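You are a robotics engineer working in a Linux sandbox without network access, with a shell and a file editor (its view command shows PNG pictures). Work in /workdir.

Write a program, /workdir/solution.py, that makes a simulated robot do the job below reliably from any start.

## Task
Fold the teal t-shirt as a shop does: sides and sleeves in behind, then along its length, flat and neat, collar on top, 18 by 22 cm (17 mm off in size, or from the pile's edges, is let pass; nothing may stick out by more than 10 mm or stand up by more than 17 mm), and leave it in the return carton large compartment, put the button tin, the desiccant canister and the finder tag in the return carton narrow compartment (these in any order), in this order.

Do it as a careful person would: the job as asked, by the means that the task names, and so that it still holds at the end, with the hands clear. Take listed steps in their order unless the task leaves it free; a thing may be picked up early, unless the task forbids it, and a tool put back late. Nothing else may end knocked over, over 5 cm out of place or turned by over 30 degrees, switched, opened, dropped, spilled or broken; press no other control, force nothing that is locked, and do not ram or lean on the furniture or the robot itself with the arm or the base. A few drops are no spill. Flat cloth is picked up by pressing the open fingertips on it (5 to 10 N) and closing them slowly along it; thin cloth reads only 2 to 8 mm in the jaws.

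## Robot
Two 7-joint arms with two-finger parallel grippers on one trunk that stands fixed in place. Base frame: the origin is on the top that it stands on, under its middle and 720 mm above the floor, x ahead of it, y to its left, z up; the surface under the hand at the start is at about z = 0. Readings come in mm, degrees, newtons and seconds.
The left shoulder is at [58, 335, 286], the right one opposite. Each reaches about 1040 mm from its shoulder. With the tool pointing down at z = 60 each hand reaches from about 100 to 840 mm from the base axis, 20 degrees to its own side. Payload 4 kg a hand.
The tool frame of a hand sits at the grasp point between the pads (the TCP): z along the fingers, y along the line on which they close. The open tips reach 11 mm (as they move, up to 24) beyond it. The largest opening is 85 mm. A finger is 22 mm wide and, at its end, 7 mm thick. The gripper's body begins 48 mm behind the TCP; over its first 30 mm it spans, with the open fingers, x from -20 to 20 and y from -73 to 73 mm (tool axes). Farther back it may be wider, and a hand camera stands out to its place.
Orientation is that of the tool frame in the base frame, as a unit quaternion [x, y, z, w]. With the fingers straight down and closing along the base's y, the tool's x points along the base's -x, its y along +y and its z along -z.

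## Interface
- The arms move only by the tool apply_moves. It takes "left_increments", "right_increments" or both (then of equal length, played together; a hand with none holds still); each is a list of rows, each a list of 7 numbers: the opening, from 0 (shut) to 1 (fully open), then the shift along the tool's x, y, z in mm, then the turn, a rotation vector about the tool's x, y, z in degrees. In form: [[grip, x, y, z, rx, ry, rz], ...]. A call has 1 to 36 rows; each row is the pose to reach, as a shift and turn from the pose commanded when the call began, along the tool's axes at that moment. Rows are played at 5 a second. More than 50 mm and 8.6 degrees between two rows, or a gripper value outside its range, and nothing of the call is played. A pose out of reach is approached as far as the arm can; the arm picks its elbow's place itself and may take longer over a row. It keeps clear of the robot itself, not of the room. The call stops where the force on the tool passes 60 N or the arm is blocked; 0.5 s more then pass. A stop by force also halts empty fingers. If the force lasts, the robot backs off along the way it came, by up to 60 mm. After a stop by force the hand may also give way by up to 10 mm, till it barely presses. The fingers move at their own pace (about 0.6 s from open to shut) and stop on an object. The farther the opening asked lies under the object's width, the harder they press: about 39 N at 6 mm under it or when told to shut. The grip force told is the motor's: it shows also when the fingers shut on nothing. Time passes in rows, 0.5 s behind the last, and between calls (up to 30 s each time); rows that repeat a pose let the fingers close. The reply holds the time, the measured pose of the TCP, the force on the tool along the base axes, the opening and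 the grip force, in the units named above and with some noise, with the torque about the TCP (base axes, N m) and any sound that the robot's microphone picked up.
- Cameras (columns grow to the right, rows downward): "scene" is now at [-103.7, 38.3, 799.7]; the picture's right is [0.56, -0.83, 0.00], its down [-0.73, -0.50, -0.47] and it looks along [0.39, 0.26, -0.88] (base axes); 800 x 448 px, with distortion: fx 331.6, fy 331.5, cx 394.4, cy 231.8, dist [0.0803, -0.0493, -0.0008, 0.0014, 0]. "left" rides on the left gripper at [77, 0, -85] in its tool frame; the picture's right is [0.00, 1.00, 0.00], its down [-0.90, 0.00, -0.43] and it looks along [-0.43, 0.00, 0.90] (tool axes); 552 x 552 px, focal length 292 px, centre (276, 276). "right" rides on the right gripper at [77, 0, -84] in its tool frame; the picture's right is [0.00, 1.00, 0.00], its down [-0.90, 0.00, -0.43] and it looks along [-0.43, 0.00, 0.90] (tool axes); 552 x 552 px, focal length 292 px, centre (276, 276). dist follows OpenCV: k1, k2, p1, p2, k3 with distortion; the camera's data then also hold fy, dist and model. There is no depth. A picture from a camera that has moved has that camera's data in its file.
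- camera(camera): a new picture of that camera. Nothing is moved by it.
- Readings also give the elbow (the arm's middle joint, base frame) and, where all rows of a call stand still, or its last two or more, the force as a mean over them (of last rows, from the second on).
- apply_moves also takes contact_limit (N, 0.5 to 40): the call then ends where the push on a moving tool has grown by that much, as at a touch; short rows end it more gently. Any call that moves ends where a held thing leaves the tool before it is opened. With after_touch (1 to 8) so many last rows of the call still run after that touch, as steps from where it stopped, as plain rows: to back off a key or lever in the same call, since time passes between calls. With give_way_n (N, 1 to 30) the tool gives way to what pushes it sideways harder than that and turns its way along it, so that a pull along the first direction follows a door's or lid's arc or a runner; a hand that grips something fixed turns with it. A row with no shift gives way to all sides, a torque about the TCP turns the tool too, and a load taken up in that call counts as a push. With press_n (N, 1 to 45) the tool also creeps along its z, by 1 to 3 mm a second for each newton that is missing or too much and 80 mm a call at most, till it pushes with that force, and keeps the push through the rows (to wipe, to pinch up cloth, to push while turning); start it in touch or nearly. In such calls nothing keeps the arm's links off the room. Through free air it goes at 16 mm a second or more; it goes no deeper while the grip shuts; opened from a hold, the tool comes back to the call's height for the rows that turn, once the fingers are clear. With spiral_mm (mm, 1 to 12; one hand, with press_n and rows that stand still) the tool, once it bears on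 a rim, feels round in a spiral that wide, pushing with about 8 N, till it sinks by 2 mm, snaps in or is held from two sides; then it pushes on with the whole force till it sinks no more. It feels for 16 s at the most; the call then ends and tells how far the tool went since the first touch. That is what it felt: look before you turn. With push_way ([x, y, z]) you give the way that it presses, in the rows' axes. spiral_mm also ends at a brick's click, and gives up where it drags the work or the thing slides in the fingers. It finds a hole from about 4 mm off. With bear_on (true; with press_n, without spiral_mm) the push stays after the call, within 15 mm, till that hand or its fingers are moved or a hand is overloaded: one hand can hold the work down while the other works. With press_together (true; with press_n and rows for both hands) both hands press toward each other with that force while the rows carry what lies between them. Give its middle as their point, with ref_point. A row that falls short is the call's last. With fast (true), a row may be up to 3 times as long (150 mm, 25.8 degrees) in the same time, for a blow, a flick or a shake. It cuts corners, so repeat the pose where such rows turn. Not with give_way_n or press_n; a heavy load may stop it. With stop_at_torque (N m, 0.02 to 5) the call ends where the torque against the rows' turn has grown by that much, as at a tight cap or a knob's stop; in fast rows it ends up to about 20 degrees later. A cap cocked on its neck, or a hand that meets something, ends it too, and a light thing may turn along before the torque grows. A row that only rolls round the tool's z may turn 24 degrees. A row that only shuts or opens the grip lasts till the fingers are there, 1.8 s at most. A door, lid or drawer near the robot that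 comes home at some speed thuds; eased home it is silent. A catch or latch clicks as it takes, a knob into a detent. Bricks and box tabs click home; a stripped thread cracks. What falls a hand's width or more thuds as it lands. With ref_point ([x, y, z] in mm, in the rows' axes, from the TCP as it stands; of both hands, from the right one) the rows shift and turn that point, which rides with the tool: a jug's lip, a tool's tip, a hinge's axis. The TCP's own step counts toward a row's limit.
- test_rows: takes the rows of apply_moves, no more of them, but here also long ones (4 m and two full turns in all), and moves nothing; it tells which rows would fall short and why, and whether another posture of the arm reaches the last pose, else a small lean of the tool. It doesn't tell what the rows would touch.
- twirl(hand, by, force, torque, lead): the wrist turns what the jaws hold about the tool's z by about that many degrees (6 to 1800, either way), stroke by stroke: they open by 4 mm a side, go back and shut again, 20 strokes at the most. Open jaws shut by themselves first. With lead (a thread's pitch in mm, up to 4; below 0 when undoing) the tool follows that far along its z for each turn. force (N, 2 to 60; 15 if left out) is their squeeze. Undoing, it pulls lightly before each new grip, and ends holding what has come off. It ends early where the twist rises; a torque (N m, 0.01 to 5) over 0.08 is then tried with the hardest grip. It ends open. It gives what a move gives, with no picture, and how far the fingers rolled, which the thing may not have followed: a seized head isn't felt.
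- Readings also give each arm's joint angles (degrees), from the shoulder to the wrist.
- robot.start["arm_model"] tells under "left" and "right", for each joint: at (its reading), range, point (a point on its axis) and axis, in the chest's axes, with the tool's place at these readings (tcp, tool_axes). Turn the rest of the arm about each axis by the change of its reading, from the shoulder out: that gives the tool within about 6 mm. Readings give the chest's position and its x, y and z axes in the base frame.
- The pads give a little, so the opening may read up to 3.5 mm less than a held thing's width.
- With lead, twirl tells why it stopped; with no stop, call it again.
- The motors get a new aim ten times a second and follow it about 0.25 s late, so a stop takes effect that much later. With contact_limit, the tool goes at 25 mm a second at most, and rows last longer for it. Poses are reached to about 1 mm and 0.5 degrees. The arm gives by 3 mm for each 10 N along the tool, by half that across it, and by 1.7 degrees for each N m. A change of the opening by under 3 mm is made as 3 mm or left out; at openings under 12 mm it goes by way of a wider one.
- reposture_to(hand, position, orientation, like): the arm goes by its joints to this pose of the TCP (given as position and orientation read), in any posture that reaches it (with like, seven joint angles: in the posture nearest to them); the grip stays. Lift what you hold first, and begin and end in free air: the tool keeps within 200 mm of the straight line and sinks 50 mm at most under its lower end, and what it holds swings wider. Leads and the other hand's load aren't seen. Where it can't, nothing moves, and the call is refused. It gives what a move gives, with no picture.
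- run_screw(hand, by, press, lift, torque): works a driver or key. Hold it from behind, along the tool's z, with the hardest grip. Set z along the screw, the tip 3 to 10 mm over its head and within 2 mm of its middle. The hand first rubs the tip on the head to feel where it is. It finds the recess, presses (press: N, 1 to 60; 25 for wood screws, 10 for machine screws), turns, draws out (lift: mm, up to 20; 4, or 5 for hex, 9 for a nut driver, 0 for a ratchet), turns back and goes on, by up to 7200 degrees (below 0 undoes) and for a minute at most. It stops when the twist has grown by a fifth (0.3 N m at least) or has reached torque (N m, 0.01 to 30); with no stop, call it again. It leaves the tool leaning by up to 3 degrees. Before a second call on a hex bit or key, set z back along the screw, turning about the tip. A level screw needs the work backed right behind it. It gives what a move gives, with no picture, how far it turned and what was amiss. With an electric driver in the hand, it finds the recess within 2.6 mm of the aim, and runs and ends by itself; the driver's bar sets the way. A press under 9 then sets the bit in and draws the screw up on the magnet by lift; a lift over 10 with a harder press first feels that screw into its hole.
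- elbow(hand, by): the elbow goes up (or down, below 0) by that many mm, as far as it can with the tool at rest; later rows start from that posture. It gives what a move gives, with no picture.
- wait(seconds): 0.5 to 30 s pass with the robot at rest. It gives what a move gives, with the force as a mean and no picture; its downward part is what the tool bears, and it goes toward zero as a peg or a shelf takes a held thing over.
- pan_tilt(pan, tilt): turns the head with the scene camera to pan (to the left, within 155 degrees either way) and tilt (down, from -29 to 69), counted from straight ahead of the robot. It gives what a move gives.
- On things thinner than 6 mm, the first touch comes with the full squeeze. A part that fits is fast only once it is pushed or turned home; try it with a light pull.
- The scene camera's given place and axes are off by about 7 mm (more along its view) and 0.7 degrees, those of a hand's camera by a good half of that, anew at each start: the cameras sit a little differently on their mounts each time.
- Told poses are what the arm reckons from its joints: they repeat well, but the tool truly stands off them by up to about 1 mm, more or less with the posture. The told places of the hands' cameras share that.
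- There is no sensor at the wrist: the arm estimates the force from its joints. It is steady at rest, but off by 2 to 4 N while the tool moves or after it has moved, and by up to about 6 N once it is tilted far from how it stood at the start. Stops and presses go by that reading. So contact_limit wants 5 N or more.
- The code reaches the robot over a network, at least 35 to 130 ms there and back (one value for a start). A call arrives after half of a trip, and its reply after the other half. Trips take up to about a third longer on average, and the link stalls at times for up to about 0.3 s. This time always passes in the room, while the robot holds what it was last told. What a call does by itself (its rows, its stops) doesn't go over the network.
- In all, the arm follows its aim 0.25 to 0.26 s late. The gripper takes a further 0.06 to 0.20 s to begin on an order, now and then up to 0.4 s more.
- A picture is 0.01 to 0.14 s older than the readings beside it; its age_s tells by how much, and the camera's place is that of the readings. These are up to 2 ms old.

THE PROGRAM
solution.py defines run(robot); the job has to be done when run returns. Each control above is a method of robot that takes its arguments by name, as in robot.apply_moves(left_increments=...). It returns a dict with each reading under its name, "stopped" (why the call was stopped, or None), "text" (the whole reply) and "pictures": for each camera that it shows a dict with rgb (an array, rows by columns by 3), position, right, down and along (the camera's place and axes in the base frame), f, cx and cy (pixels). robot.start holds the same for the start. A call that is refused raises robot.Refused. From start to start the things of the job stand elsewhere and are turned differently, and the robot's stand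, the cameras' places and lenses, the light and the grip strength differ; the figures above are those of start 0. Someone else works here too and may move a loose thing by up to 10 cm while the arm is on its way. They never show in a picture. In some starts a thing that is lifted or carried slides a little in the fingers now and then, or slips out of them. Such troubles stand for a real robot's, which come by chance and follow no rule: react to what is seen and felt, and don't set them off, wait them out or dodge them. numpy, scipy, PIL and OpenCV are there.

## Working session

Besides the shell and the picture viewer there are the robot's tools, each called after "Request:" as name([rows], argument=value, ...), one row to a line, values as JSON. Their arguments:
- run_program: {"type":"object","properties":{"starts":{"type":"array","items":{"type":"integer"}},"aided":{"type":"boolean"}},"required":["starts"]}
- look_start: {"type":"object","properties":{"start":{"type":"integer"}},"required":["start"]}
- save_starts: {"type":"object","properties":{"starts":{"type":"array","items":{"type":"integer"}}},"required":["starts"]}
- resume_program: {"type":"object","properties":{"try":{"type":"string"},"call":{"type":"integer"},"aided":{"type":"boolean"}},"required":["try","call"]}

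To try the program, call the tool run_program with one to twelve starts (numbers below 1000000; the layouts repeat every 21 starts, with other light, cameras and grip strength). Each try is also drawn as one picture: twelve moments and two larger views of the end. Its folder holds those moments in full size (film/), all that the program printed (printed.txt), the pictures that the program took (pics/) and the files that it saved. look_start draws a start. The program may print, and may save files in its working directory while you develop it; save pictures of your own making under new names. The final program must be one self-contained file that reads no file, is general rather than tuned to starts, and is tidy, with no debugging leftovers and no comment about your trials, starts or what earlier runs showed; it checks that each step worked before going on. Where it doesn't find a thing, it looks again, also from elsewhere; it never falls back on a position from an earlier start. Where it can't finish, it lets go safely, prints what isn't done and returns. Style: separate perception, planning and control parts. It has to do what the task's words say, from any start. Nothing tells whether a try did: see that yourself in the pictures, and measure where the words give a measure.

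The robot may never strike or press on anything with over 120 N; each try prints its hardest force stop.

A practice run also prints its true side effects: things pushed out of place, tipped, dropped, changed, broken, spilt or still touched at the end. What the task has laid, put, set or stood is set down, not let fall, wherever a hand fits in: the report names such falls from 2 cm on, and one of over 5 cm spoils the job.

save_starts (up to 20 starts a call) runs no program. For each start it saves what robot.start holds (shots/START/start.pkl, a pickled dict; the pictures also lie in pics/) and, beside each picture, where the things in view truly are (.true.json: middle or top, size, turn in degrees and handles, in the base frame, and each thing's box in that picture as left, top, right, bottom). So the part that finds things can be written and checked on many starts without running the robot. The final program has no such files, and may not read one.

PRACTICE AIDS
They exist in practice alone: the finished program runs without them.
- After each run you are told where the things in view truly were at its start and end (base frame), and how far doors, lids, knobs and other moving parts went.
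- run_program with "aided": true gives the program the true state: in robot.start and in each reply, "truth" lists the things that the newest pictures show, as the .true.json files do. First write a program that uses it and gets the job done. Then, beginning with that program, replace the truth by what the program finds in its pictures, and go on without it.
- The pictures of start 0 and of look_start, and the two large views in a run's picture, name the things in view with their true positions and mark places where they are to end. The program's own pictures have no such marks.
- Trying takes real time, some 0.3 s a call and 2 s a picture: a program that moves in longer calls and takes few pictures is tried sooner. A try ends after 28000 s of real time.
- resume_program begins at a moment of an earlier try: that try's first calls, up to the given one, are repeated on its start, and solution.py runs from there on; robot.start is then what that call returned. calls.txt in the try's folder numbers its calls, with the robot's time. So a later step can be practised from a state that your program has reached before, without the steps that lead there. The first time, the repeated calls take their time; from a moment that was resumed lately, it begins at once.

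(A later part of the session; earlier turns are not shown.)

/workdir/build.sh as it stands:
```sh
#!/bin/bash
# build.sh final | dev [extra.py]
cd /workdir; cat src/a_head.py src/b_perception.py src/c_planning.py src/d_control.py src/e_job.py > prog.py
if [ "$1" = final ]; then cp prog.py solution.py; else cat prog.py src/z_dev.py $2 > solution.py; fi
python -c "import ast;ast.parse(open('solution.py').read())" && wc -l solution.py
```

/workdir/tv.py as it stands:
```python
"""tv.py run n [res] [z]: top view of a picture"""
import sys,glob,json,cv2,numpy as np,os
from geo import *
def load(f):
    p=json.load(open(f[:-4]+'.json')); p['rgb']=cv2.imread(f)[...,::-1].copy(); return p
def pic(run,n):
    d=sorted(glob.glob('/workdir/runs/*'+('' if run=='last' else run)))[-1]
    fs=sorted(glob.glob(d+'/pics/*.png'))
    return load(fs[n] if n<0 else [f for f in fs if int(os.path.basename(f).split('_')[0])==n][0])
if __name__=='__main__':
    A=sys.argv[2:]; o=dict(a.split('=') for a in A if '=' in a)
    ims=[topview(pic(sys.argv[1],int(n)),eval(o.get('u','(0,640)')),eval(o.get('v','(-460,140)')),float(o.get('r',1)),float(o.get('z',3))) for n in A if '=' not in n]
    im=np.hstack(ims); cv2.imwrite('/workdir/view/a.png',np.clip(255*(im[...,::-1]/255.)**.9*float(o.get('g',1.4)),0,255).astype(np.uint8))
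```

```bash
cd /workdir && cat src/e_job.py
```

```text
# ------------------------------------------------------------------------------------------ job

ROUNDS, SPREADING_STEPS = 4, 30


class Site:
    """The robot at its counter: the wall, the carton, and the mat where the shirt is folded."""

    def __init__(self, robot):
        angle, distance = self.locate_wall(robot)
        to_work = Rotation.from_euler("z", -angle, degrees=True)
        self.reach = Reach(robot.start, to_work, -distance)
        self.arms = Arms(robot, to_work, self.reach)
        self.carton = self.locate_carton()
        self.calibrate()
        near_side = self.carton.world(rectangle(CARTON_SIZE))[:, 0].min()
        self.mat = Frame((min(305, near_side - 203), self.reach.wall + 496), 0)
        self.room = min(near_side - self.mat.origin[0] - 178, 50)  # between the mat and the carton

    @staticmethod
    def locate_wall(robot):
        reply = robot.start
        for pan in (20, -20, 60, None):
            try:
                return find_wall(Picture(reply["pictures"]["scene"], Rotation.identity()),
                                 np.arange(-90, 90, 0.5), np.arange(250.0, 750, 6))
            except Setback:
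                if pan is None:
                    raise
                robot.pan_tilt(pan=pan, tilt=55)
                reply = robot.camera(camera="scene")

    def from_head(self, find):
        """What `find` makes of the head camera's picture, turning the head till it is found."""
        for direction, tilt in ((-20, 58), (15, 55), (-50, 60), (-20, 68)):
            self.arms.aim_head(direction, tilt)
            try:
                return find(self.arms.picture("scene"))
            except Setback as setback:
                missing = setback
        raise missing

    def locate_carton(self):
        return self.from_head(lambda picture: find_carton(picture, (500, self.reach.wall + 380), (1100, 760)))

    def rest(self):
        return pose((60, self.reach.wall + 135), 200, 40, self.arms.poses[RIGHT][6])

    def look(self, place, height, turn=-90):
        """The left camera's picture from above a place, with the right hand out of the way."""
        self.arms.move(48, left=[view_pose(place, height, turn)], right=[self.rest()])
        for hand in SIDE:
            self.arms.unwind(hand)
        return self.arms.picture(LEFT)

    def calibrate(self):
        """Sees the carton from two opposite sides: half the difference is the camera's error."""
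        place = self.carton.origin
        pictures = [self.look(place, 500, turn) for turn in (90, -90)]
        first, second = (find_carton(picture, place, (440, 540)) for picture in pictures)
        error = (second.origin - first.origin) / 2
        if length(error) < 15:
            self.arms.camera_error = pictures[1].axes[:2, :2] @ error * 500 / (500 - CARTON_HEIGHT)
            self.carton = Frame(second.origin - error, second.angle)
        else:
            self.carton = second
        picture = self.look((300, self.reach.wall + 220), 520)
        self.reach.wall = -find_wall(picture, np.arange(-3, 3.1, 0.5),
                                     np.arange(-40, 40, 2) - self.reach.wall)[1]

    def see_carton(self):
        """Finds the carton anew from above, and returns that picture."""
        try:
            picture = self.look(self.carton.origin, 480)
            self.carton = find_carton(picture, self.carton.origin, (520, 620))
        except Setback:
            place = self.locate_carton().origin
            picture = self.look(place, 500)
            self.carton = find_carton(picture, place, (520, 620))
        return picture

    def large_compartment(self):
        """The large compartment's frame, its y away from the wall."""
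        return Frame(self.carton.world((0, LARGE_MIDDLE)), wrapped(self.carton.angle, 180))

    def narrow_compartment(self):
        return Frame(self.carton.world((0, NARROW_MIDDLE)), self.carton.angle)


class ShirtWork:
    """Spreads the shirt face down with its collar to the wall, folds it and lays it in the carton."""

    def __init__(self, site):
        self.site, self.arms, self.reach, self.mat = site, site.arms, site.reach, site.mat
        self.last_holds = []

    def do(self):
        for _ in range(ROUNDS):
            try:
                shirt = self.spread()
                frame = shirt.body()[0]
                for side in (1, -1):
                    shirt = self.fold_side(shirt, frame, side)
                self.carry(self.fold_length(shirt, frame))
                return self.flatten()
            except Setback as setback:
                print("t-shirt:", setback)
                self.put_down()
        raise Setback("the t-shirt did not come out right")

    def survey(self, y=-210, height=580, level=3):
        """The shirt as the left camera sees it from above the mat."""
        picture = self.site.look(self.mat.world((0, y)), height)
        return Shirt(picture, level, self.mat.world((150, -150)), (1100, 760))

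    def aside(self, turn=0):
        return pose(self.mat.world((330, 70)), 360, turn)

    def pinch(self, **pinches):
        """Takes hold of the cloth; a hand that misses a layer tries again, deeper and wider.

        Returns the spots that are held.
        """
        spots = {}
        for clearance in (120, 45, 45):
            plans = {hand: plan_pinch(self.reach, hand, pinch) for hand, pinch in pinches.items()}
            for wide, *_ in plans.values():
                fingers = Frame(wide[:2], wide[3]).world(rectangle((22, wide[6] * JAW + 14)))
                if self.site.carton.gap(fingers, CARTON_SIZE).min() < 10:
                    raise Setback("the fingers would come too near to the carton")
            holding = [hand for hand in pinches if self.arms.holds_cloth(hand)]
            if holding:
                self.arms.release(*holding, rise=35)
            self.arms.pinch(plans, clearance)
            spots.update({hand: pinch.spot for hand, pinch in pinches.items()})
            pinches = {hand: pinch._replace(grip=min(pinch.grip + 0.13, 1), spot=pinch.spot + (
                           0 if pinch.inward is None else 7 * unit(pinch.inward)))
                       for hand, pinch in pinches.items() if self.arms.width(hand) <= pinch.least}
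            if not pinches:
                break
        self.arms.check_hold(*spots)
        return spots

    def put_down(self):
        """Takes empty hands out of the way, lowers what the others hold onto the mat, and lets go."""
        arms, poses = self.arms, self.arms.poses
        holding = [hand for hand in SIDE if arms.holds_cloth(hand)]
        for hand in set(SIDE) - set(holding):
            arms.release(hand)
            arms.move(**{hand: [self.aside() if hand == LEFT else self.site.rest()]})
        high = [hand for hand in holding if poses[hand][2] > 130]
        if high:
            arms.move(**{hand: [pose(self.mat.world((SIDE[hand] * 90, -180)), max(poses[hand][2], 300), 0),
                                pose(self.mat.world((SIDE[hand] * 110, -280)), 40, 0)] for hand in high})
        if holding:
            arms.release(*holding)

    def spread(self):
        """Works on the shirt as its state allows, till it lies flat on the mat."""
        side_lays, draws = 0, self.plan_draws(1)
        for _ in range(SPREADING_STEPS):
            shirt = self.survey()
            frame, miss, _ = shirt.body()
            flanks = [flank for flank in map(shirt.flank, (1, -1)) if flank]
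            offset = self.mat.local(frame.origin)
            laid = (miss < 19 and abs(frame.angle) < 12 and length(offset) < 110
                    and len(shirt.points) > 0.76 * SHIRT_AREA and not shirt.shows_print)
            if laid and length(offset) < 25 and shirt.is_flat():
                return shirt
            try:
                if laid and draws:
                    self.draw_out(shirt, frame, *draws.pop(0))
                elif flanks and side_lays < 2:
                    side_lays += 1
                    draws = self.plan_draws(self.lay_by_side(shirt, min(flanks, key=lambda flank: flank.miss)))
                else:
                    side_lays = 0
                    self.pull_out(shirt)
            except Setback as setback:
                print("t-shirt:", setback)
                self.put_down()
        raise Setback("the t-shirt would not lie flat")

    def plan_draws(self, way):
        """The edges by which a shirt laid along `way` is drawn round the mat, and where to."""
        beyond = way * self.beyond(way)
        circuit = [("shoulders", (beyond, -42)), (-way, (0, -42)), ("hem", (0, 0))]
        return circuit + [(way, (beyond, 0))] + circuit

    def beyond(self, way):
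        return self.site.room if way > 0 else np.clip(self.mat.origin[0] - 255, 0, 50)

    def pull_out(self, shirt):
        """Hangs the shirt by a tip, takes the tip farthest from it too, and lays it out by both."""
        arms, mat = self.arms, self.mat
        tip, inward = choose_tip(shirt, self.reach, self.site.carton, self.last_holds)
        spot, self.last_holds = tip + 24 * unit(inward), [tip]
        turn = self.reach.turn_for(RIGHT, spot, inward, 20)
        arms.move(left=[self.aside()])
        self.pinch(right=Pinch(spot, turn, 0.6))
        top, end = mat.world((195 + 0.75 * (mat.origin[0] - 305), -100)), np.array([80, mat.origin[1] - 360])
        final = -60 if abs(wrapped(turn - inward)) < 90 else 120
        low = 560 - length(top - end)
        arms.draw(right=[pose(spot + (0, -20), 180, turn), pose(top - (40, 20), 400, final)]
                  + 3 * [pose(top, 560, final)])
        arms.draw(right=[pose((top + end) / 2, (560 + low) / 2, final), pose(end, low, final)],
                  left=[self.aside(-45), pose(mat.world((270, 10)), 380, -90)])

        arms.move(48, left=[view_pose(top + (-90, -60), 480, -90)])
        rope = Shirt(arms.picture(LEFT), 3, top + (-150, -100), (700, 600))
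        tip, inward = rope.tip(length(rope.rim - end))
        spot = tip + 19 * unit(inward)
        turn = self.reach.turn_for(LEFT, spot, inward + 90, -45)
        span = min(0.95 * (length(spot - end) + 0.75 * low), 430)
        self.pinch(left=Pinch(spot, turn, 0.44, inward))

        left = mat.world((152, -65))
        right, hang = left - span * unit(18), np.array([left[0] + 80, self.reach.wall + 85])
        arms.draw(left=[pose(tip + (0, -30), 180, turn)] + 3 * [pose(hang, 350, turn)],
                  right=[pose(end + (15, 0), 220, final)] + 3 * [pose(hang + (-span, 15), 350, final)])
        arms.draw(left=[pose(left + (40, -170), 180, turn), pose(left, 11, turn)],
                  right=[pose(right + (35, -90), 180, final), pose(right, 20, final)])
        arms.release(LEFT, RIGHT, grip=0.4)
        self.last_holds = [left, right]

    def lay_by_side(self, shirt, flank):
        """Hangs the shirt by a hem corner and the cuff above it, and lays it down on its print."""
        side, sleeve, hem, _ = flank
        limit = self.reach.bearing(RIGHT, sleeve.world((side * CUFF[0], CUFF[1]))) + 150
        self.pinch(left=side_pinch(shirt, hem, side, -PINCH_DEPTH, -90),
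                   right=side_pinch(shirt, sleeve, side, CUFF[1] + 4, min(90, limit - sleeve.angle)))
        turns, now = {LEFT: -90, RIGHT: 90}, dict(self.arms.poses)
        inward = side * unit(hem.angle)
        self.arms.draw(**{hand: [pose(now[hand][:2] - (z - 370) * inward, z - 280, now[hand][3])]
                          + 3 * [pose(self.mat.world((120, y - 10)), z, turns[hand])]
                          for hand, y, z in ((LEFT, -PINCH_DEPTH, 451), (RIGHT, CUFF[1], 540))})
        hanging = Shirt(self.arms.picture("scene"), 300, self.mat.world((150, -200)), (700, 700))
        way = -1 if hanging.shows_print else 1
        self.arms.draw(36, **plan_side_lay(self.mat, turns, way, self.beyond(way)))
        self.last_holds = []
        self.arms.release(LEFT, RIGHT)
        return way

    def draw_out(self, shirt, frame, edge, offset):
        """Takes an edge with both hands, and draws the shirt smooth over the counter by it."""
        holds, goal = plan_holds(shirt, frame, edge), Frame(self.mat.world(offset), 0)
        self.pinch(**{hand: pinch for hand, (pinch, _) in holds.items()})
        ways = {}
        for hand, (pinch, place) in holds.items():
            start, end, turn = self.arms.poses[hand][:2], goal.world(place), pinch.turn - frame.angle
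            ways[hand] = [pose(start + part * (end - start), z, turn)
                          for part, z in ((0.25, 20), (0.9, 16), (1, 7))]
        self.arms.draw(16, **ways)
        self.arms.release(LEFT, RIGHT, grip=0.35)

    def fold_side(self, shirt, frame, side):
        """Turns one side with its sleeve onto the back."""
        pinches, arcs = {}, {}
        for hand, y, turn, line in ((LEFT, -16, -90, 82), (RIGHT, CUFF[1] + 14, 90, 77)):
            pinches[hand] = side_pinch(shirt, frame, side, y, turn)
            x = frame.local(pinches[hand].spot)[0]
            arcs[hand] = plan_fold(frame, (x, y), (2 * side * line - x, y), turn, 0.75, 8, (0, 0), (25 * side, 0))
        self.pinch(**pinches)
        self.arms.draw(30, **arcs)
        self.arms.release(LEFT, RIGHT, grip=0.35)
        shirt = self.survey(level=6)
        edges = np.array([side * shirt.edge(frame, 0, side, y, 40) for y in (-40, -130, -220, -310)])
        print("t-shirt: side folded at", edges.round())
        if abs(edges - 87).max() > 15:
            raise Setback("the side fold is off its line")
        return shirt

    def fold_length(self, strip, frame):
        """Lifts the hem, which draws the strip clear of the wall, and turns it over onto the collar."""
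        middle = np.mean([strip.edge(frame, 0, side, y) for side in (1, -1) for y in (-60, -200, -340)])
        frame = Frame(frame.world((middle, 0)), frame.angle)
        pinches = plan_end_pinches(strip, frame, 1, 28, 2, 2.9)
        spots = self.pinch(**pinches)
        self.arms.draw(30, **plan_pair_way(frame, [(-28, 60), (-15, 170), (-80, 180), (-145, 168)]))
        collar = Shirt(self.arms.picture(LEFT), 5, frame.world((0, -350)), (320, 240))
        points = np.mean([collar.edge(frame, 1, -1, side * COLLAR[0], 15) for side in (1, -1)])
        ways = {}
        for hand, spot in spots.items():
            end = points + 44 + length(spot - pinches[hand].spot)
            ways[hand] = plan_pair_way(frame, [(end + 118, 155), (end + 55, 120), (end + 15, 70), (end, 22)])[hand]
        self.arms.draw(30, **ways)
        self.arms.release(LEFT, RIGHT)
        pile = self.survey(-240, 450, 12)
        self.check_pile(pile)
        return pile

    @staticmethod
    def check_pile(pile):
        frame, size = pile.box()
        ragged = pile.raggedness(frame)
        print(f"t-shirt: pile of {size[0]:.0f} by {size[1]:.0f} mm, {ragged:.0f} mm sticks out")
        if abs(size - PILE_SIZE).max() > 25 or ragged > 18:
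            raise Setback("the pile is not neat")

    def carry(self, pile):
        """Takes the pile by hem and collar together, and lays it in the carton with the collar up."""
        self.site.see_carton()
        frame, size = pile.box()
        end = -size[1] / 2
        self.arms.move(48, left=[pose(frame.world((100, end + 30)), 210, 0)],
                       right=[pose(frame.world((-100, end + 30)), 180, 0)])
        self.pinch(**plan_end_pinches(pile, frame, -1, 34, 7, 4.8))
        self.arms.draw(30, **plan_pair_way(frame, [(end + 50, 70), (end + 120, 170), (end + 140, 265)]))
        goal = self.site.large_compartment()
        self.arms.draw(40, **plan_pair_way(goal, 3 * [(-100, 265)]))
        self.arms.picture("scene")
        self.arms.draw(25, **plan_pair_way(goal, [(-100, 205), (-35, 150), (45, 60), (70, 16)]))
        self.arms.release(LEFT, RIGHT)

    def flatten(self):
        """Pats the pile flat in the carton, and checks it."""
        goal = self.site.large_compartment()
        frame, size = Shirt(self.site.look(goal.origin, 420), 20, goal.origin, (500, 500)).box()
        self.arms.move(48, left=plan_pats(frame, size) + [pose(frame.origin, 120, frame.angle - 90, 0.5)])
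        pile = Shirt(self.site.look(goal.origin, 420), 20, goal.origin, (500, 500))
        self.check_pile(pile)
        if (abs(goal.local(pile.rim)) > LARGE_SIZE / 2 + 3).any():
            raise Setback("the pile does not lie within the compartment")


class ThingWork:
    """Puts one small thing in the narrow compartment with the left hand."""

    def __init__(self, site, thing):
        self.site, self.arms, self.reach, self.thing = site, site.arms, site.reach, thing

    def do(self):
        for attempt in range(ROUNDS + 2):
            frame, others = self.search()
            if self.site.narrow_compartment().gap(frame.origin, NARROW_SIZE - 14) == 0:
                return
            if attempt > ROUNDS:
                raise Setback(f"the {self.thing.name} could not be put in")
            try:
                self.put_in(*self.pick_up(frame, others))
            except Setback as setback:
                print(self.thing.name + ":", setback)
                self.let_go()

    def find(self, picture, thing, place, size):
        return find_thing(picture, thing, place, size, self.site.carton, self.reach.wall)

    def search(self):
        """The thing's frame and the outlines of the things near it."""
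        picture = self.site.see_carton()
        frame = self.find(picture, self.thing, self.site.narrow_compartment().origin, (300, 300))
        if frame and self.site.carton.gap(frame.origin, CARTON_SIZE) == 0:
            return frame, []
        for offset in ((-70, 150), (90, 170), (-220, 60), (-350, -150), (0, -250)):
            place = self.site.carton.world(offset)
            picture = self.site.look(place, 470, self.reach.turn_for(LEFT, place, 90, -90))
            frames = {each: self.find(picture, each, place, (700, 500)) for each in THINGS}
            if frames[self.thing]:
                return frames[self.thing], [frame.world(polyline(rectangle((each.length, each.width)), 5))
                                            for each, frame in frames.items() if frame and each != self.thing]
        raise Setback(f"the {self.thing.name} is not in view")

    def pick_up(self, frame, others):
        arms, thing = self.arms, self.thing
        obstacles = np.vstack(others + [self.site.carton.world(polyline(rectangle(CARTON_SIZE), 5))])
        for _ in range(4):
            grasp = plan_grasp(self.reach, thing, frame, obstacles)
            arms.approach(left=[changed(arms.poses[LEFT], 0, grasp[6]), changed(grasp, 70)])
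            seen = self.find(arms.picture(LEFT), thing, frame.origin, (300, 300))
            if seen is None:
                raise Setback("it is no longer where it was")
            moved, frame = length(seen.origin - frame.origin), seen
            if moved < 8:
                break
        grasp[:2] = frame.origin
        arms.approach(left=[changed(grasp, 40)])
        if arms.move(contact_limit=10, left=[grasp]):
            raise Setback("a finger met something")
        arms.move(left=3 * [changed(grasp, 0, 0)])
        self.check_hold()
        arms.move(30, left=[changed(grasp, CARTON_HEIGHT + 12, 0)])
        self.check_hold()
        return frame, grasp

    def check_hold(self):
        if self.arms.width(LEFT) < self.thing.width - 6:
            raise Setback("it is not in the fingers")

    def put_in(self, frame, grasp):
        """Sets the thing down in its slot or, if it does not go down there, back where it stood."""
        setting = plan_setting(self.reach, self.thing, frame, grasp, self.site.carton)
        for place in (setting, grasp):
            height = grasp[2] + CARTON_HEIGHT + 12
            self.arms.move(30, left=[changed(each, height - each[2], 0) for each in (self.arms.poses[LEFT], place)])
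            self.check_hold()
            self.arms.move(contact_limit=7, left=[changed(place, -2, 0)])
            if self.arms.poses[LEFT][2] < place[2] + 12:
                break
        self.let_go()

    def let_go(self):
        grip = min((self.arms.width(LEFT) + 11) / JAW, 1)
        self.arms.move(left=[changed(self.arms.poses[LEFT], rise, grip) for rise in (0, 0, 0, 20, 90)])


def run(robot):
    undone = ["teal t-shirt"] + [thing.name for thing in THINGS]
    try:
        site = Site(robot)
        ShirtWork(site).do()
        undone.remove("teal t-shirt")
        for thing in THINGS:
            ThingWork(site, thing).do()
            undone.remove(thing.name)
        site.see_carton()
    except (Setback, robot.Refused) as reason:
        print("stopped:", reason)
    print("not done: " + ", ".join(undone) if undone else "done")
```

Request:
resume_program(try="028_start15", call=73, aided=true)

```text
start 15: the program crashed; ended at 212 s after 26 calls; force stops 0; side effects: shirt is still touched; picture: runs/029_start15/film.png
truly, at the start (base frame, mm): return carton large compartment top [518.0, 451.0, 4.0], turned -135.0 degrees; teal t-shirt middle [155.0, 125.0, 26.0], its own corners (two of the hem, then the upper outer ends) [[150.0, 107.0, 1.0], [206.0, 144.0, 1.0], [240.0, 168.0, 5.0], [85.0, 55.0, 1.0]], the middle of its top edge [270.0, 131.0, 1.0], 24% lying open; button tin middle [289.0, 440.0, 10.0], turned 89.0 degrees; return carton narrow compartment top [402.0, 567.0, 4.0], turned -135.0 degrees; desiccant canister middle [331.0, 630.0, 17.0], turned -127.0 degrees; finder tag middle [399.0, 709.0, 11.0], turned -155.0 degrees; return carton middle [496.0, 473.0, 18.0], turned -135.0 degrees
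truly, at the end (base frame, mm): return carton large compartment top [518.0, 451.0, 4.0], turned -135.0 degrees; teal t-shirt middle [329.0, 100.0, 12.0], its own corners (two of the hem, then the upper outer ends) [[382.0, 22.0, 3.0], [423.0, 52.0, 5.0], [306.0, 35.0, 15.0], [370.0, 140.0, 20.0]], the middle of its top edge [413.0, 37.0, 2.0], 24% lying open; button tin middle [289.0, 440.0, 10.0], turned 89.0 degrees; return carton narrow compartment top [402.0, 567.0, 4.0], turned -135.0 degrees; desiccant canister middle [331.0, 630.0, 17.0], turned -127.0 degrees; finder tag middle [399.0, 709.0, 11.0], turned -155.0 degrees; return carton middle [496.0, 473.0, 18.0], turned -135.0 degrees
truly, parts that move: power unit switch turns from -14 (shut) to 14 (open) degrees: -14 at the start, -14 to -14 on the way, -14 at the end
pile 182x222 rag 7
Traceback (most recent call last):
  File "solution.py", line 1167, in run
    try: (globals().get('dev') or _run)(robot)
         ~~~~~~~~~~~~~~~~~~~~~~~~~~~~~~^^^^^^^
  File "solution.py", line 1187, in dev
    w.carry(w.fold_length(strip, Frame((305, 46), 0.8))); w.flatten()
    ~~~~~~~^^^^^^^^^^^^^^^^^^^^^^^^^^^^^^^^^^^^^^^^^^^^^
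  File "solution.py", line 1017, in carry
    self.pinch(**plan_end_pinches(pile, frame, -1, 34, 7, 4.8))
    ~~~~~~~~~~^^^^^^^^^^^^^^^^^^^^^^^^^^^^^^^^^^^^^^^^^^^^^^^^^
  File "solution.py", line 851, in pinch
    self.arms.check_hold(*spots)
    ~~~~~~~~~~~~~~~~~~~~^^^^^^^^
  File "solution.py", line 675, in check_hold
    raise Setback(f"the {hand} hand has no hold of the t-shirt")
<run_path>.Setback: the left hand has no hold of the t-shirt
```

```bash
cd /workdir && cat src/z_dev.py x1.py && cat runs/028_start7/printed.txt | head -60 && cat runs/028_start7/calls.txt | cut -c1-150 | sed -n 1,200p | grep -n -i "block\|stop" | head
```

```text
# ---- development logging
import time as _time, inspect as _inspect, traceback as _tb
_W = Rotation.from_euler('z', -45, degrees=True)
def log(*a):
    with open('log.txt', 'a') as f: _print(' '.join(map(str, a)).replace(', ', ','), file=f)
_print = print
def print(*a): log('PRINT', *a); _print(*a)
class _Proxy:
    def __init__(s, r): s.r = r; s.start = r.start; s.Refused = r.Refused; s.n = 0; s.t0 = _time.time(); s.truth(r.start, 'start')
    def truth(s, r, tag):
        o = []
        for t in r.get('truth', []):
            i = lambda x: np.round(_W.apply(x)).astype(int).tolist()
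            if 'shirt' in t['name']: o += ['k', i(t['own_corners']), 'neck', i(t['neck']), 'top', t['top_z'], 'open', t['lies_open']]
            elif 'centre' in t and getattr(s, 'things', 0): o += [t['name'][:3], i(t['centre']), t.get('tilt')]
        log('    ', tag, *o)
    def __getattr__(s, name):
        def call(**kw):
            st = [f.function for f in _inspect.stack(0)[1:9] if f.function not in ('move', 'run', '_run', 'do', 'call', '<lambda>', '<dictcomp>', '<listcomp>', 'picture', 'from_head', 'approach')]
            st = [x for i, x in enumerate(st) if x not in st[:i]][:2]
            s.things = any(x in ('search', 'pick_up', 'put_in') for x in st)
            r = getattr(s.r, name)(**kw); s.n += 1
            if name == 'camera': s.truth(r, f"[{s.n}] {kw['camera']}"); return r
            def f(h):
                R = _W * Rotation.from_quat(r[h + '_orientation']); z = R.apply([0, 0, 1]); p = _W.apply(r[h + '_position']) + z * tip_reach(r[h + '_width'] / 85)
                return f"{h[0].upper()}{np.round(p).astype(int).tolist()} t{heading(R.apply([1,0,0])):.0f} l{np.round(unit(heading(z))*np.degrees(np.arccos(min(1,-z[2])))).astype(int).tolist()} w{r[h+'_width']} F{np.round(r[h+'_ft_force']).astype(int).tolist()}"
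            n = len(kw.get('left_increments', kw.get('right_increments', [])))
            log(f"[{s.n} {_time.time()-s.t0:.0f} t={r['time']}] {'<'.join(st)} {name if name!='apply_moves' else n} {f('left')} | {f('right')} {(r['stopped'] or '')[:90]}")
            with open('joints.txt', 'a') as g: _print(s.n, st[0], *[f"{h[0].upper()} q{np.round(r[h+'_joint angles']).astype(int).tolist()} e{np.round(_W.apply(r[h+'_elbow'])).astype(int).tolist()}".replace(' ', '') for h in SIDE], file=g)
            for l in r['text'].split('\n'):
                if ':' not in l[:28] and 'allow a turn' not in l and not l.startswith('stopped'): log('   NOTE', l[:170])
            return r
        return call
_run = run
def run(robot):
    robot = _Proxy(robot)
    try: (globals().get('dev') or _run)(robot)
    except Exception: log(_tb.format_exc()); raise
SPREADING_STEPS = 10
def _cp(pile):
    frame, size = pile.box(); print(f"pile {size[0]:.0f}x{size[1]:.0f} rag {pile.raggedness(frame):.0f}")
ShirtWork.check_pile = staticmethod(_cp)
_body = Shirt.body
def _b(s):
    f, m, w = r = _body(s)
    if not hasattr(s, 'logged'): s.logged = 1; log('BODY', f.origin.round(), round(f.angle, 1), 'miss', round(m,1), 'worst', round(w), 'area', len(s.points)//1000, 'span', round(np.ptp(f.local(s.rim)[:, 0])))
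    return r
Shirt.body = _b
_flat = Shirt.is_flat
_n = [0]
def _f(s):
    _n[0] += 1; return _flat(s) or (_n[0] > 1 and s.body()[1] < 6)
Shirt.is_flat = _f
def dev(robot):
    global ROUNDS
    site = Site(robot); log('SITE wall', site.reach.wall, 'carton', site.carton.origin.round(1), round(site.carton.angle,1), 'err', site.arms.camera_error.round(1), 'frame', site.arms.to_work.as_rotvec(degrees=True)[2].round(1))
    ROUNDS = 1
    try: ShirtWork(site).do()
    except Setback as e: print(e); return
    ROUNDS = 3
    for thing in THINGS:
        try: ThingWork(site, thing).do()
        except Setback as e: print(e)
t-shirt: stopped in row 10 (right hand): the arm was blocked (upper arm on something outside); the commanded pose is now the measured one
t-shirt: stopped in row 10 (right hand): the arm was blocked; the commanded pose is now the measured one
t-shirt: stopped in row 10 (right hand): the arm was blocked (upper arm on something outside); the commanded pose is now the measured one
t-shirt: the t-shirt would not lie flat
the t-shirt did not come out right
```

```bash
cd /workdir && cat runs/029_start15/log.txt | cut -c1-260; ls runs/029_start15 runs/029_start15/pics; cat cu.py
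```

```text
     start k [[283,38,10],[326,40,15],[243,-296,17],[364,-279,22]] neck [313,-381,2] top 31.0 open 0.49 but [515,107,10] 0 des [680,211,17] 0 fin [783,219,11] 0
SITE wall -452 carton [685.5 -12.1] 0.9 err [ 3.7 -3.9]
[1 1 t=164.5] aim_head<dev pan_tilt L[305,-112,458] t-90 l[-1,-10] w0.0 F[1,0,1] | R[57,-316,200] t39 l[0,0] w30.0 F[0,-1,-1] 
[2 2 t=165.3] look<survey 1 L[304,-111,458] t-90 l[0,-10] w0.0 F[1,0,1] | R[56,-318,199] t39 l[0,0] w30.0 F[0,0,-2] 
     [3] left k [[283,38,10],[326,40,15],[243,-296,17],[364,-279,22]] neck [313,-381,2] top 31.0 open 0.49
[4 8 t=169.6] pinch<fold_length 13 L[365,42,126] t0 l[-27,0] w48.7 F[2,0,-1] | R[251,38,124] t0 l[14,-2] w46.8 F[-1,-1,-1] 
[5 11 t=171.2] pinch<fold_length 5 L[364,43,8] t0 l[-27,0] w49.3 F[2,0,7] | R[251,38,5] t0 l[14,-2] w47.3 F[0,0,1] 
[6 26 t=173.5] pinch<fold_length 6 L[364,19,7] t0 l[-27,0] w3.6 F[1,1,6] | R[251,15,6] t1 l[14,-2] w7.3 F[1,0,3] 
[7 57 t=177.5] draw<fold_length 13 L[366,-100,169] t-0 l[-10,0] w3.6 F[0,-2,-1] | R[252,-102,168] t0 l[14,0] w6.7 F[0,0,0] 
     [8] left k [[282,-104,191],[335,-103,184],[245,-205,17],[368,-188,22]] neck [316,-291,2] top 191.0 open 0.28
[9 82 t=180.3] draw<fold_length 10 L[366,-263,22] t-0 l[-10,0] w3.6 F[2,-1,0] | R[253,-265,22] t0 l[9,0] w6.7 F[0,1,1] 
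[10 96 t=182.9] release<fold_length 5 L[366,-264,117] t-0 l[-10,0] w33.6 F[1,0,0] | R[253,-265,117] t0 l[9,0] w33.9 F[0,0,-2] 
[11 100 t=185.9] look<survey 12 L[304,-141,328] t-91 l[0,-10] w0.0 F[1,-2,0] | R[57,-318,200] t39 l[0,0] w33.9 F[1,0,0] 
     [12] left k [[284,-298,5],[329,-293,4],[245,-209,14],[368,-192,20]] neck [317,-292,2] top 33.0 open 0.25
PRINT pile 182x222 rag 7
[13 104 t=189.3] look<see_carton 9 L[686,38,360] t-90 l[0,-10] w0.0 F[2,-1,-1] | R[57,-318,200] t39 l[0,0] w33.9 F[1,0,-1] 
     [14] left k [[284,-298,5],[329,-293,4],[245,-209,14],[368,-192,20]] neck [317,-292,2] top 33.0 open 0.25
[15 110 t=193.3] carry<dev 12 L[416,-273,211] t-1 l[0,0] w0.0 F[1,-1,-1] | R[214,-280,180] t-1 l[0,0] w0.0 F[0,0,-1] 
[16 112 t=194.8] pinch<carry 4 L[373,-295,126] t2 l[-10,7] w53.5 F[2,2,0] | R[258,-300,121] t1 l[6,0] w53.5 F[0,-2,-1] 
[17 123 t=197.2] pinch<carry 5 L[372,-295,6] t2 l[-10,7] w53.5 F[2,1,0] | R[261,-297,6] t1 l[7,1] w55.2 F[-2,0,10] 
[18 145 t=199.2] pinch<carry 6 L[370,-271,7] t2 l[-10,7] w4.5 F[3,-1,5] | R[260,-273,7] t1 l[7,0] w4.8 F[1,-3,12] 
[19 160 t=200.8] release<pinch 4 L[370,-269,38] t2 l[-10,7] w34.4 F[3,0,-2] | R[258,-272,36] t1 l[6,0] w33.9 F[-2,-1,0] 
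[20 165 t=202.3] pinch<carry 2 L[371,-295,51] t2 l[-10,7] w65.5 F[3,0,-2] | R[259,-298,47] t1 l[7,0] w65.2 F[-2,-2,1] 
[21 172 t=203.6] pinch<carry 3 L[372,-295,7] t2 l[-10,7] w65.5 F[4,1,0] | R[259,-297,6] t1 l[7,1] w66.9 F[-2,-1,9] 
[22 199 t=205.8] pinch<carry 8 L[371,-265,7] t2 l[-10,6] w3.1 F[5,-1,8] | R[260,-267,7] t1 l[6,0] w3.1 F[0,-6,12] 
[23 216 t=207.4] release<pinch 4 L[371,-263,38] t2 l[-10,7] w33.9 F[1,0,-1] | R[258,-266,36] t1 l[6,0] w33.9 F[0,-1,-1] 
[24 218 t=208.6] pinch<carry 3 L[372,-293,52] t2 l[-10,7] w76.4 F[4,1,-3] | R[258,-296,46] t2 l[7,0] w75.9 F[-4,-3,1] 
[25 224 t=209.8] pinch<carry 3 L[372,-293,8] t2 l[-10,7] w76.4 F[4,2,-2] | R[259,-295,5] t1 l[6,1] w78.1 F[-4,-1,9] 
[26 247 t=212.2] pinch<carry 9 L[371,-257,6] t2 l[-10,6] w0.0 F[4,-1,7] | R[260,-260,6] t1 l[7,0] w3.9 F[0,-5,14] 
Traceback (most recent call last):
  File "solution.py",line 1167,in run
    try: (globals().get('dev') or _run)(robot)
         ~~~~~~~~~~~~~~~~~~~~~~~~~~~~~~^^^^^^^
  File "solution.py",line 1187,in dev
    w.carry(w.fold_length(strip,Frame((305,46),0.8))); w.flatten()
    ~~~~~~~^^^^^^^^^^^^^^^^^^^^^^^^^^^^^^^^^^^^^^^^^^^^^
  File "solution.py",line 1017,in carry
    self.pinch(**plan_end_pinches(pile,frame,-1,34,7,4.8))
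    ~~~~~~~~~~^^^^^^^^^^^^^^^^^^^^^^^^^^^^^^^^^^^^^^^^^^^^^^^^^
  File "solution.py",line 851,in pinch
    self.arms.check_hold(*spots)
    ~~~~~~~~~~~~~~~~~~~~^^^^^^^^
  File "solution.py",line 675,in check_hold
    raise Setback(f"the {hand} hand has no hold of the t-shirt")
<run_path>.Setback: the left hand has no hold of the t-shirt

runs/029_start15:
calls.txt
film
film.png
joints.txt
log.txt
pics
printed.txt
solution.py

runs/029_start15/pics:
097_left.json
097_left.png
100_left.json
100_left.png
106_left.json
106_left.png
111_left.json
111_left.png
113_left.json
113_left.png
"""cu.py batch/start:call ... [r= u= v= k= z=]: close-ups with true corners"""
import sys,re,cv2,numpy as np
from geo import *
from tv import load
from seq import pics
o=dict(a.split('=') for a in sys.argv[1:] if '=' in a); res=float(o.get('r',1.3)); ur=eval(o.get('u','(30,590)')); vr=eval(o.get('v','(-430,90)')); T=[]
for a in [a for a in sys.argv[1:] if '=' not in a]:
    b,s,ns=re.match(r'(\d+)/(\d+):(.*)',a).groups(); L,P=pics(f'runs/{b}_start{s}')
    for n in ns.split(','):
        i,f=min(P,key=lambda p:abs(int(L[p[0]].split()[0][1:-1])-int(n))); n=L[i].split()[0]
        im=topview(load(f),ur,vr,res,float(o.get('z',3)),grid=False)[...,::-1].astype(float); im=np.clip(im*115/np.median(im[im>0]),0,255).astype(np.uint8).copy()
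        for u in range(int(np.ceil(ur[0]/50))*50,ur[1],50):
            for v in range(int(np.ceil(vr[0]/50))*50,vr[1],50):
                if u%100==0 and v%100==0: cv2.drawMarker(im,(int((u-ur[0])/res),int((vr[1]-v)/res)),(0,255,255),0,5)
        m=re.search(r'k (\S+)',L[i])
        if m:
            for j,k in enumerate(eval(m.group(1))): cv2.circle(im,(int((k[0]-ur[0])/res),int((vr[1]-k[1])/res)),3,(0,0,255) if j<2 else (255,255,255),1)
        cv2.putText(im,f"{s}:{n} "+(re.search(r'top \S+',L[i])[0] if m else ''),(3,14),0,.5,(0,255,255)); T.append(im)
k=int(o.get('k',4))
while len(T)%k: T.append(0*T[0])
cv2.imwrite('view/a.png',np.vstack([np.hstack(T[i:i+k]) for i in range(0,len(T),k)]))
```

View /workdir/runs/029_start15/film.png

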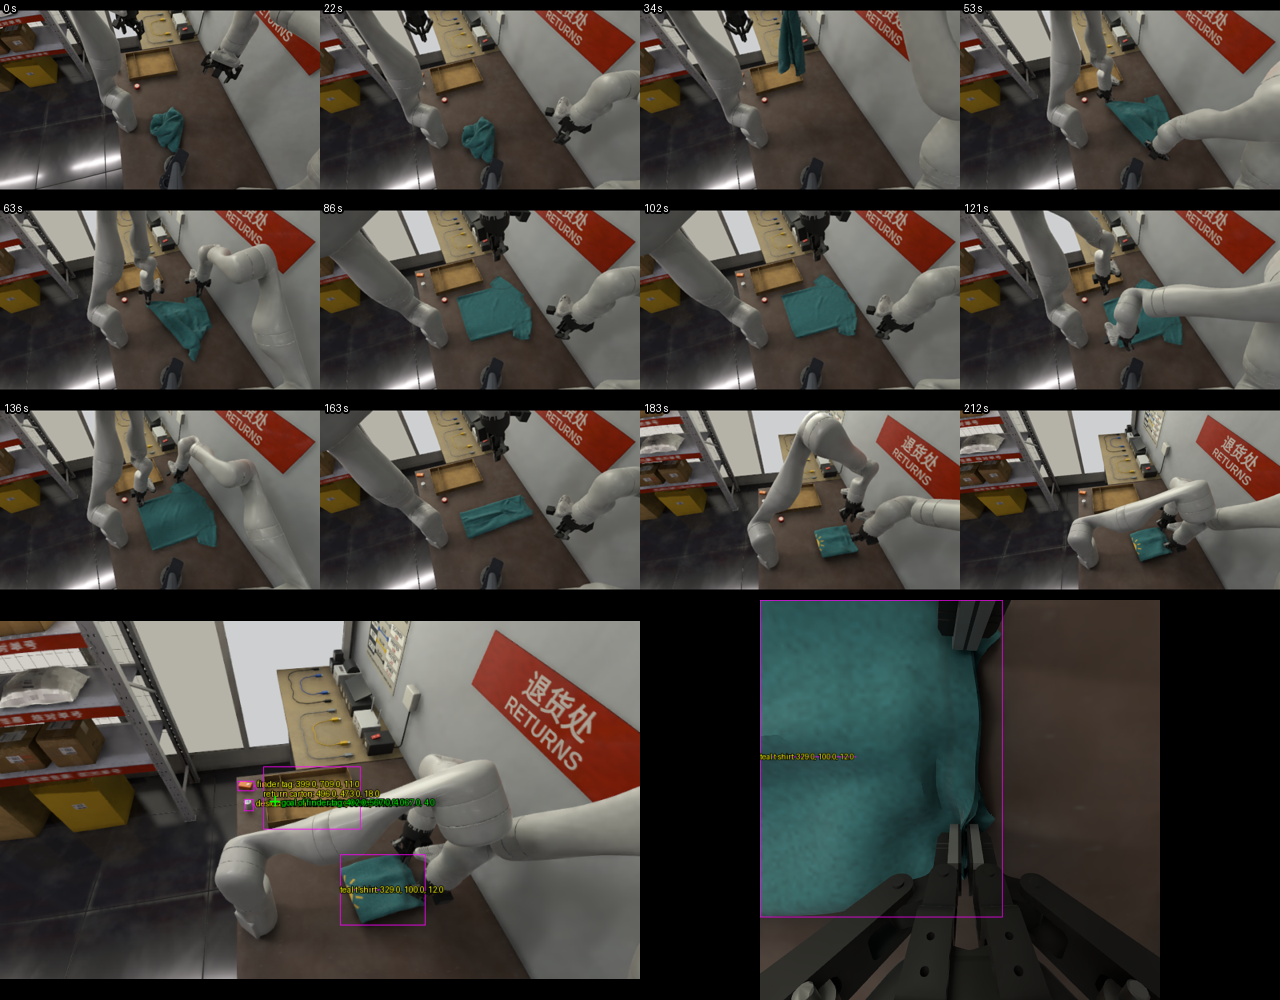

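```bash
cd /workdir && rm -f view/a.png && python - <<'E'
import cv2,numpy as np
a=[cv2.imread(f'runs/029_start15/pics/{n}_left.png') for n in ('100','106','111')]
im=np.hstack(a).astype(float); im=np.clip(im*1.5,0,255)
cv2.imwrite('view/a.png',im.astype(np.uint8))
E
```

```text
(no output)
```

View /workdir/view/a.png

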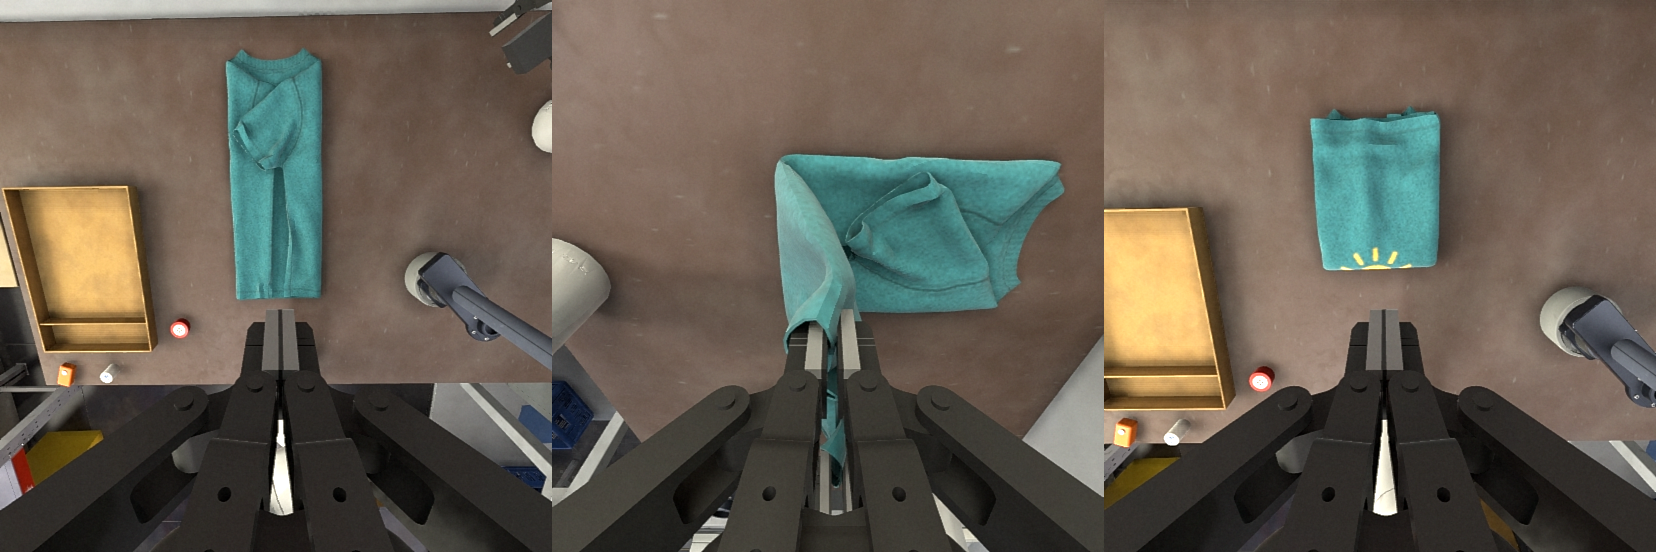

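```bash
cd /workdir && sed -i 's/plan_end_pinches(pile, frame, -1, 34, 7, 4.8)/plan_end_pinches(pile, frame, -1, 34, 7, 0.4)/' src/e_job.py && ./build.sh dev x2.py && grep -n "" runs/028_start7/log.txt | grep -B8 -A3 "blocked" | cut -c1-230 | head -70; cat runs/028_start7/joints.txt | sed -n 1,200p | awk '{print}' | head -0
```

```text
1187 solution.py
59:[53 899 t=130.3] draw<draw_out elbow L[119,-6,8] t-90 l[-12,12] w2.5 F[2,2,-1] | R[34,-324,7] t91 l[-9,0] w1.4 F[0,0,1] 
60:   NOTE right hand out of reach,approached as far as the arm can: row 1
61:[54 915 t=132.7] release<draw_out 5 L[120,-7,103] t-90 l[-12,12] w30.2 F[1,0,0] | R[33,-324,102] t91 l[-9,0] w29.5 F[0,0,0] 
62:[55 916 t=133.6] release<draw_out elbow L[120,-7,103] t-90 l[-12,12] w30.2 F[1,1,0] | R[33,-324,102] t91 l[-9,0] w29.5 F[0,0,0] 
63:   NOTE right hand out of reach,approached as far as the arm can: row 1
64:[56 920 t=136.1] look<survey 9 L[269,-99,459] t-89 l[0,-10] w0.0 F[1,0,-1] | R[66,-310,201] t41 l[0,0] w29.5 F[0,0,0] 
65:     [57] left k [[115,9,2],[407,6,5],[513,-324,7],[31,-327,1]] neck [267,-412,2] top 24.0 open 0.98
66:BODY [262.   8.] -0.1 miss 5.3 worst 15 area 146 span 494
67:[58 927 t=139.1] pinch<draw_out 10 L[395,-18,165] t-89 l[-1,7] w38.2 F[1,0,1] | R[105,-50,138] t83 l[-1,38] w35.6 F[0,0,2] stopped in row 10 (right hand): the arm was blocked (upper arm on something outside); the 
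68:   NOTE the right upper arm leant on something,up to 44 N
69:   NOTE hardest press of base,trunk or arm so far: 42 N
70:PRINT t-shirt: stopped in row 10 (right hand): the arm was blocked (upper arm on something outside); the commanded pose is now the measured one
71:[59 930 t=140.9] release<put_down 5 L[394,-18,260] t-89 l[-1,7] w33.8 F[2,1,1] | R[104,-49,138] t83 l[-1,38] w35.6 F[1,0,1] 
72:   NOTE the right upper arm leant on something,up to 19 N
73:   NOTE hardest press of base,trunk or arm so far: 42 N
--
78:   NOTE the right upper arm leant on something,up to 24 N
79:   NOTE hardest press of base,trunk or arm so far: 42 N
80:[62 940 t=147.9] put_down<spread 8 L[593,130,360] t1 l[0,0] w0.0 F[2,1,-2] | R[64,-310,199] t41 l[0,0] w34.6 F[-1,0,2] 
81:   NOTE hardest press of base,trunk or arm so far: 42 N
82:[63 946 t=151.7] look<survey 12 L[268,-99,459] t-89 l[0,-10] w0.0 F[3,1,-1] | R[64,-310,199] t41 l[0,0] w34.6 F[-1,0,2] 
83:   NOTE hardest press of base,trunk or arm so far: 42 N
84:     [64] left k [[115,9,2],[407,6,5],[513,-324,7],[31,-327,1]] neck [267,-412,2] top 24.0 open 0.98
85:BODY [262.   8.] -0.1 miss 5.2 worst 15 area 147 span 494
86:[65 952 t=154.4] pinch<draw_out 12 L[358,-41,250] t-89 l[-1,2] w31.3 F[2,0,-1] | R[344,-309,156] t72 l[2,0] w37.4 F[0,-1,1] stopped in row 10 (right hand): the arm was blocked; the commanded pose is now the measure
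87:   NOTE the right upper arm leant on something,up to 26 N
88:   NOTE hardest press of base,trunk or arm so far: 42 N
89:PRINT t-shirt: stopped in row 10 (right hand): the arm was blocked; the commanded pose is now the measured one
90:[66 956 t=157.0] release<put_down 5 L[357,-42,347] t-89 l[0,2] w33.8 F[1,0,-1] | R[343,-309,155] t72 l[2,0] w37.1 F[0,0,1] 
91:   NOTE the right upper arm leant on something,up to 7 N
92:   NOTE hardest press of base,trunk or arm so far: 42 N
--
133:[85 1146 t=198.7] draw<draw_out 5 L[118,-8,8] t-90 l[-12,12] w2.9 F[3,0,-1] | R[32,-323,8] t91 l[-9,0] w2.5 F[-2,-1,1] 
134:   NOTE hardest press of base,trunk or arm so far: 42 N
135:[86 1162 t=200.5] release<draw_out 5 L[118,-8,102] t-90 l[-12,12] w29.9 F[2,1,0] | R[32,-323,103] t91 l[-9,0] w30.2 F[-1,1,2] 
136:   NOTE hardest press of base,trunk or arm so far: 42 N
137:[87 1166 t=203.4] look<survey 9 L[265,-99,459] t-89 l[0,-10] w0.0 F[1,0,0] | R[64,-310,201] t41 l[0,0] w30.2 F[-2,0,0] 
138:   NOTE hardest press of base,trunk or arm so far: 42 N
139:     [88] left k [[115,9,3],[407,6,5],[513,-327,6],[28,-330,2]] neck [269,-413,2] top 24.0 open 0.98
140:BODY [262.   6.] 0.2 miss 5.1 worst 15 area 147 span 494
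141:[89 1173 t=206.6] pinch<draw_out 10 L[404,-9,138] t-89 l[-1,9] w38.2 F[2,1,-2] | R[103,-28,132] t88 l[-1,42] w36.4 F[2,0,3] stopped in row 10 (right hand): the arm was blocked (upper arm on something outside); the 
142:   NOTE the right upper arm leant on something,up to 45 N
143:   NOTE hardest press of base,trunk or arm so far: 43 N
144:PRINT t-shirt: stopped in row 10 (right hand): the arm was blocked (upper arm on something outside); the commanded pose is now the measured one
145:[90 1176 t=208.4] release<put_down 5 L[404,-9,233] t-89 l[0,8] w33.8 F[1,1,-1] | R[104,-28,132] t88 l[-1,42] w36.4 F[1,0,3] 
146:   NOTE the right upper arm leant on something,up to 29 N
147:   NOTE hardest press of base,trunk or arm so far: 43 N
```

Request:
resume_program(try="028_start15", call=73, aided=true)

```text
start 15: the program crashed; ended at 231 s after 29 calls; force stops 0; side effects: none; picture: runs/030_start15/film.png
truly, at the start (base frame, mm): return carton large compartment top [518.0, 451.0, 4.0], turned -135.0 degrees; teal t-shirt middle [155.0, 125.0, 26.0], its own corners (two of the hem, then the upper outer ends) [[150.0, 107.0, 1.0], [206.0, 144.0, 1.0], [240.0, 168.0, 5.0], [85.0, 55.0, 1.0]], the middle of its top edge [270.0, 131.0, 1.0], 24% lying open; button tin middle [289.0, 440.0, 10.0], turned 89.0 degrees; return carton narrow compartment top [402.0, 567.0, 4.0], turned -135.0 degrees; desiccant canister middle [331.0, 630.0, 17.0], turned -127.0 degrees; finder tag middle [399.0, 709.0, 11.0], turned -155.0 degrees; return carton middle [496.0, 473.0, 18.0], turned -135.0 degrees
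truly, at the end (base frame, mm): return carton large compartment top [514.0, 460.0, 4.0], turned -135.0 degrees; teal t-shirt middle [527.0, 357.0, 20.0], its own corners (two of the hem, then the upper outer ends) [[441.0, 501.0, 18.0], [490.0, 524.0, 25.0], [474.0, 283.0, 15.0], [583.0, 326.0, 57.0]], the middle of its top edge [533.0, 190.0, 2.0], 37% lying open; button tin middle [289.0, 440.0, 10.0], turned 89.0 degrees; return carton narrow compartment top [399.0, 575.0, 4.0], turned -135.0 degrees; desiccant canister middle [331.0, 630.0, 17.0], turned -127.0 degrees; finder tag middle [399.0, 709.0, 11.0], turned -155.0 degrees; return carton middle [493.0, 481.0, 18.0], turned -135.0 degrees; grey plug middle [784.0, 482.0, 7.0], turned -135.0 degrees
truly, parts that move: power unit switch turns from -14 (shut) to 14 (open) degrees: -14 at the start, -14 to -14 on the way, -14 at the end
pile 183x219 rag 5
pile 197x364 rag 25
Traceback (most recent call last):
  File "solution.py", line 1167, in run
    try: (globals().get('dev') or _run)(robot)
         ~~~~~~~~~~~~~~~~~~~~~~~~~~~~~~^^^^^^^
  File "solution.py", line 1187, in dev
    w.carry(w.fold_length(strip, Frame((305, 46), 0.8))); w.flatten()
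                                                          ~~~~~~~~~^^
  File "solution.py", line 1033, in flatten
    raise Setback("the pile does not lie within the compartment")
<run_path>.Setback: the pile does not lie within the compartment
```

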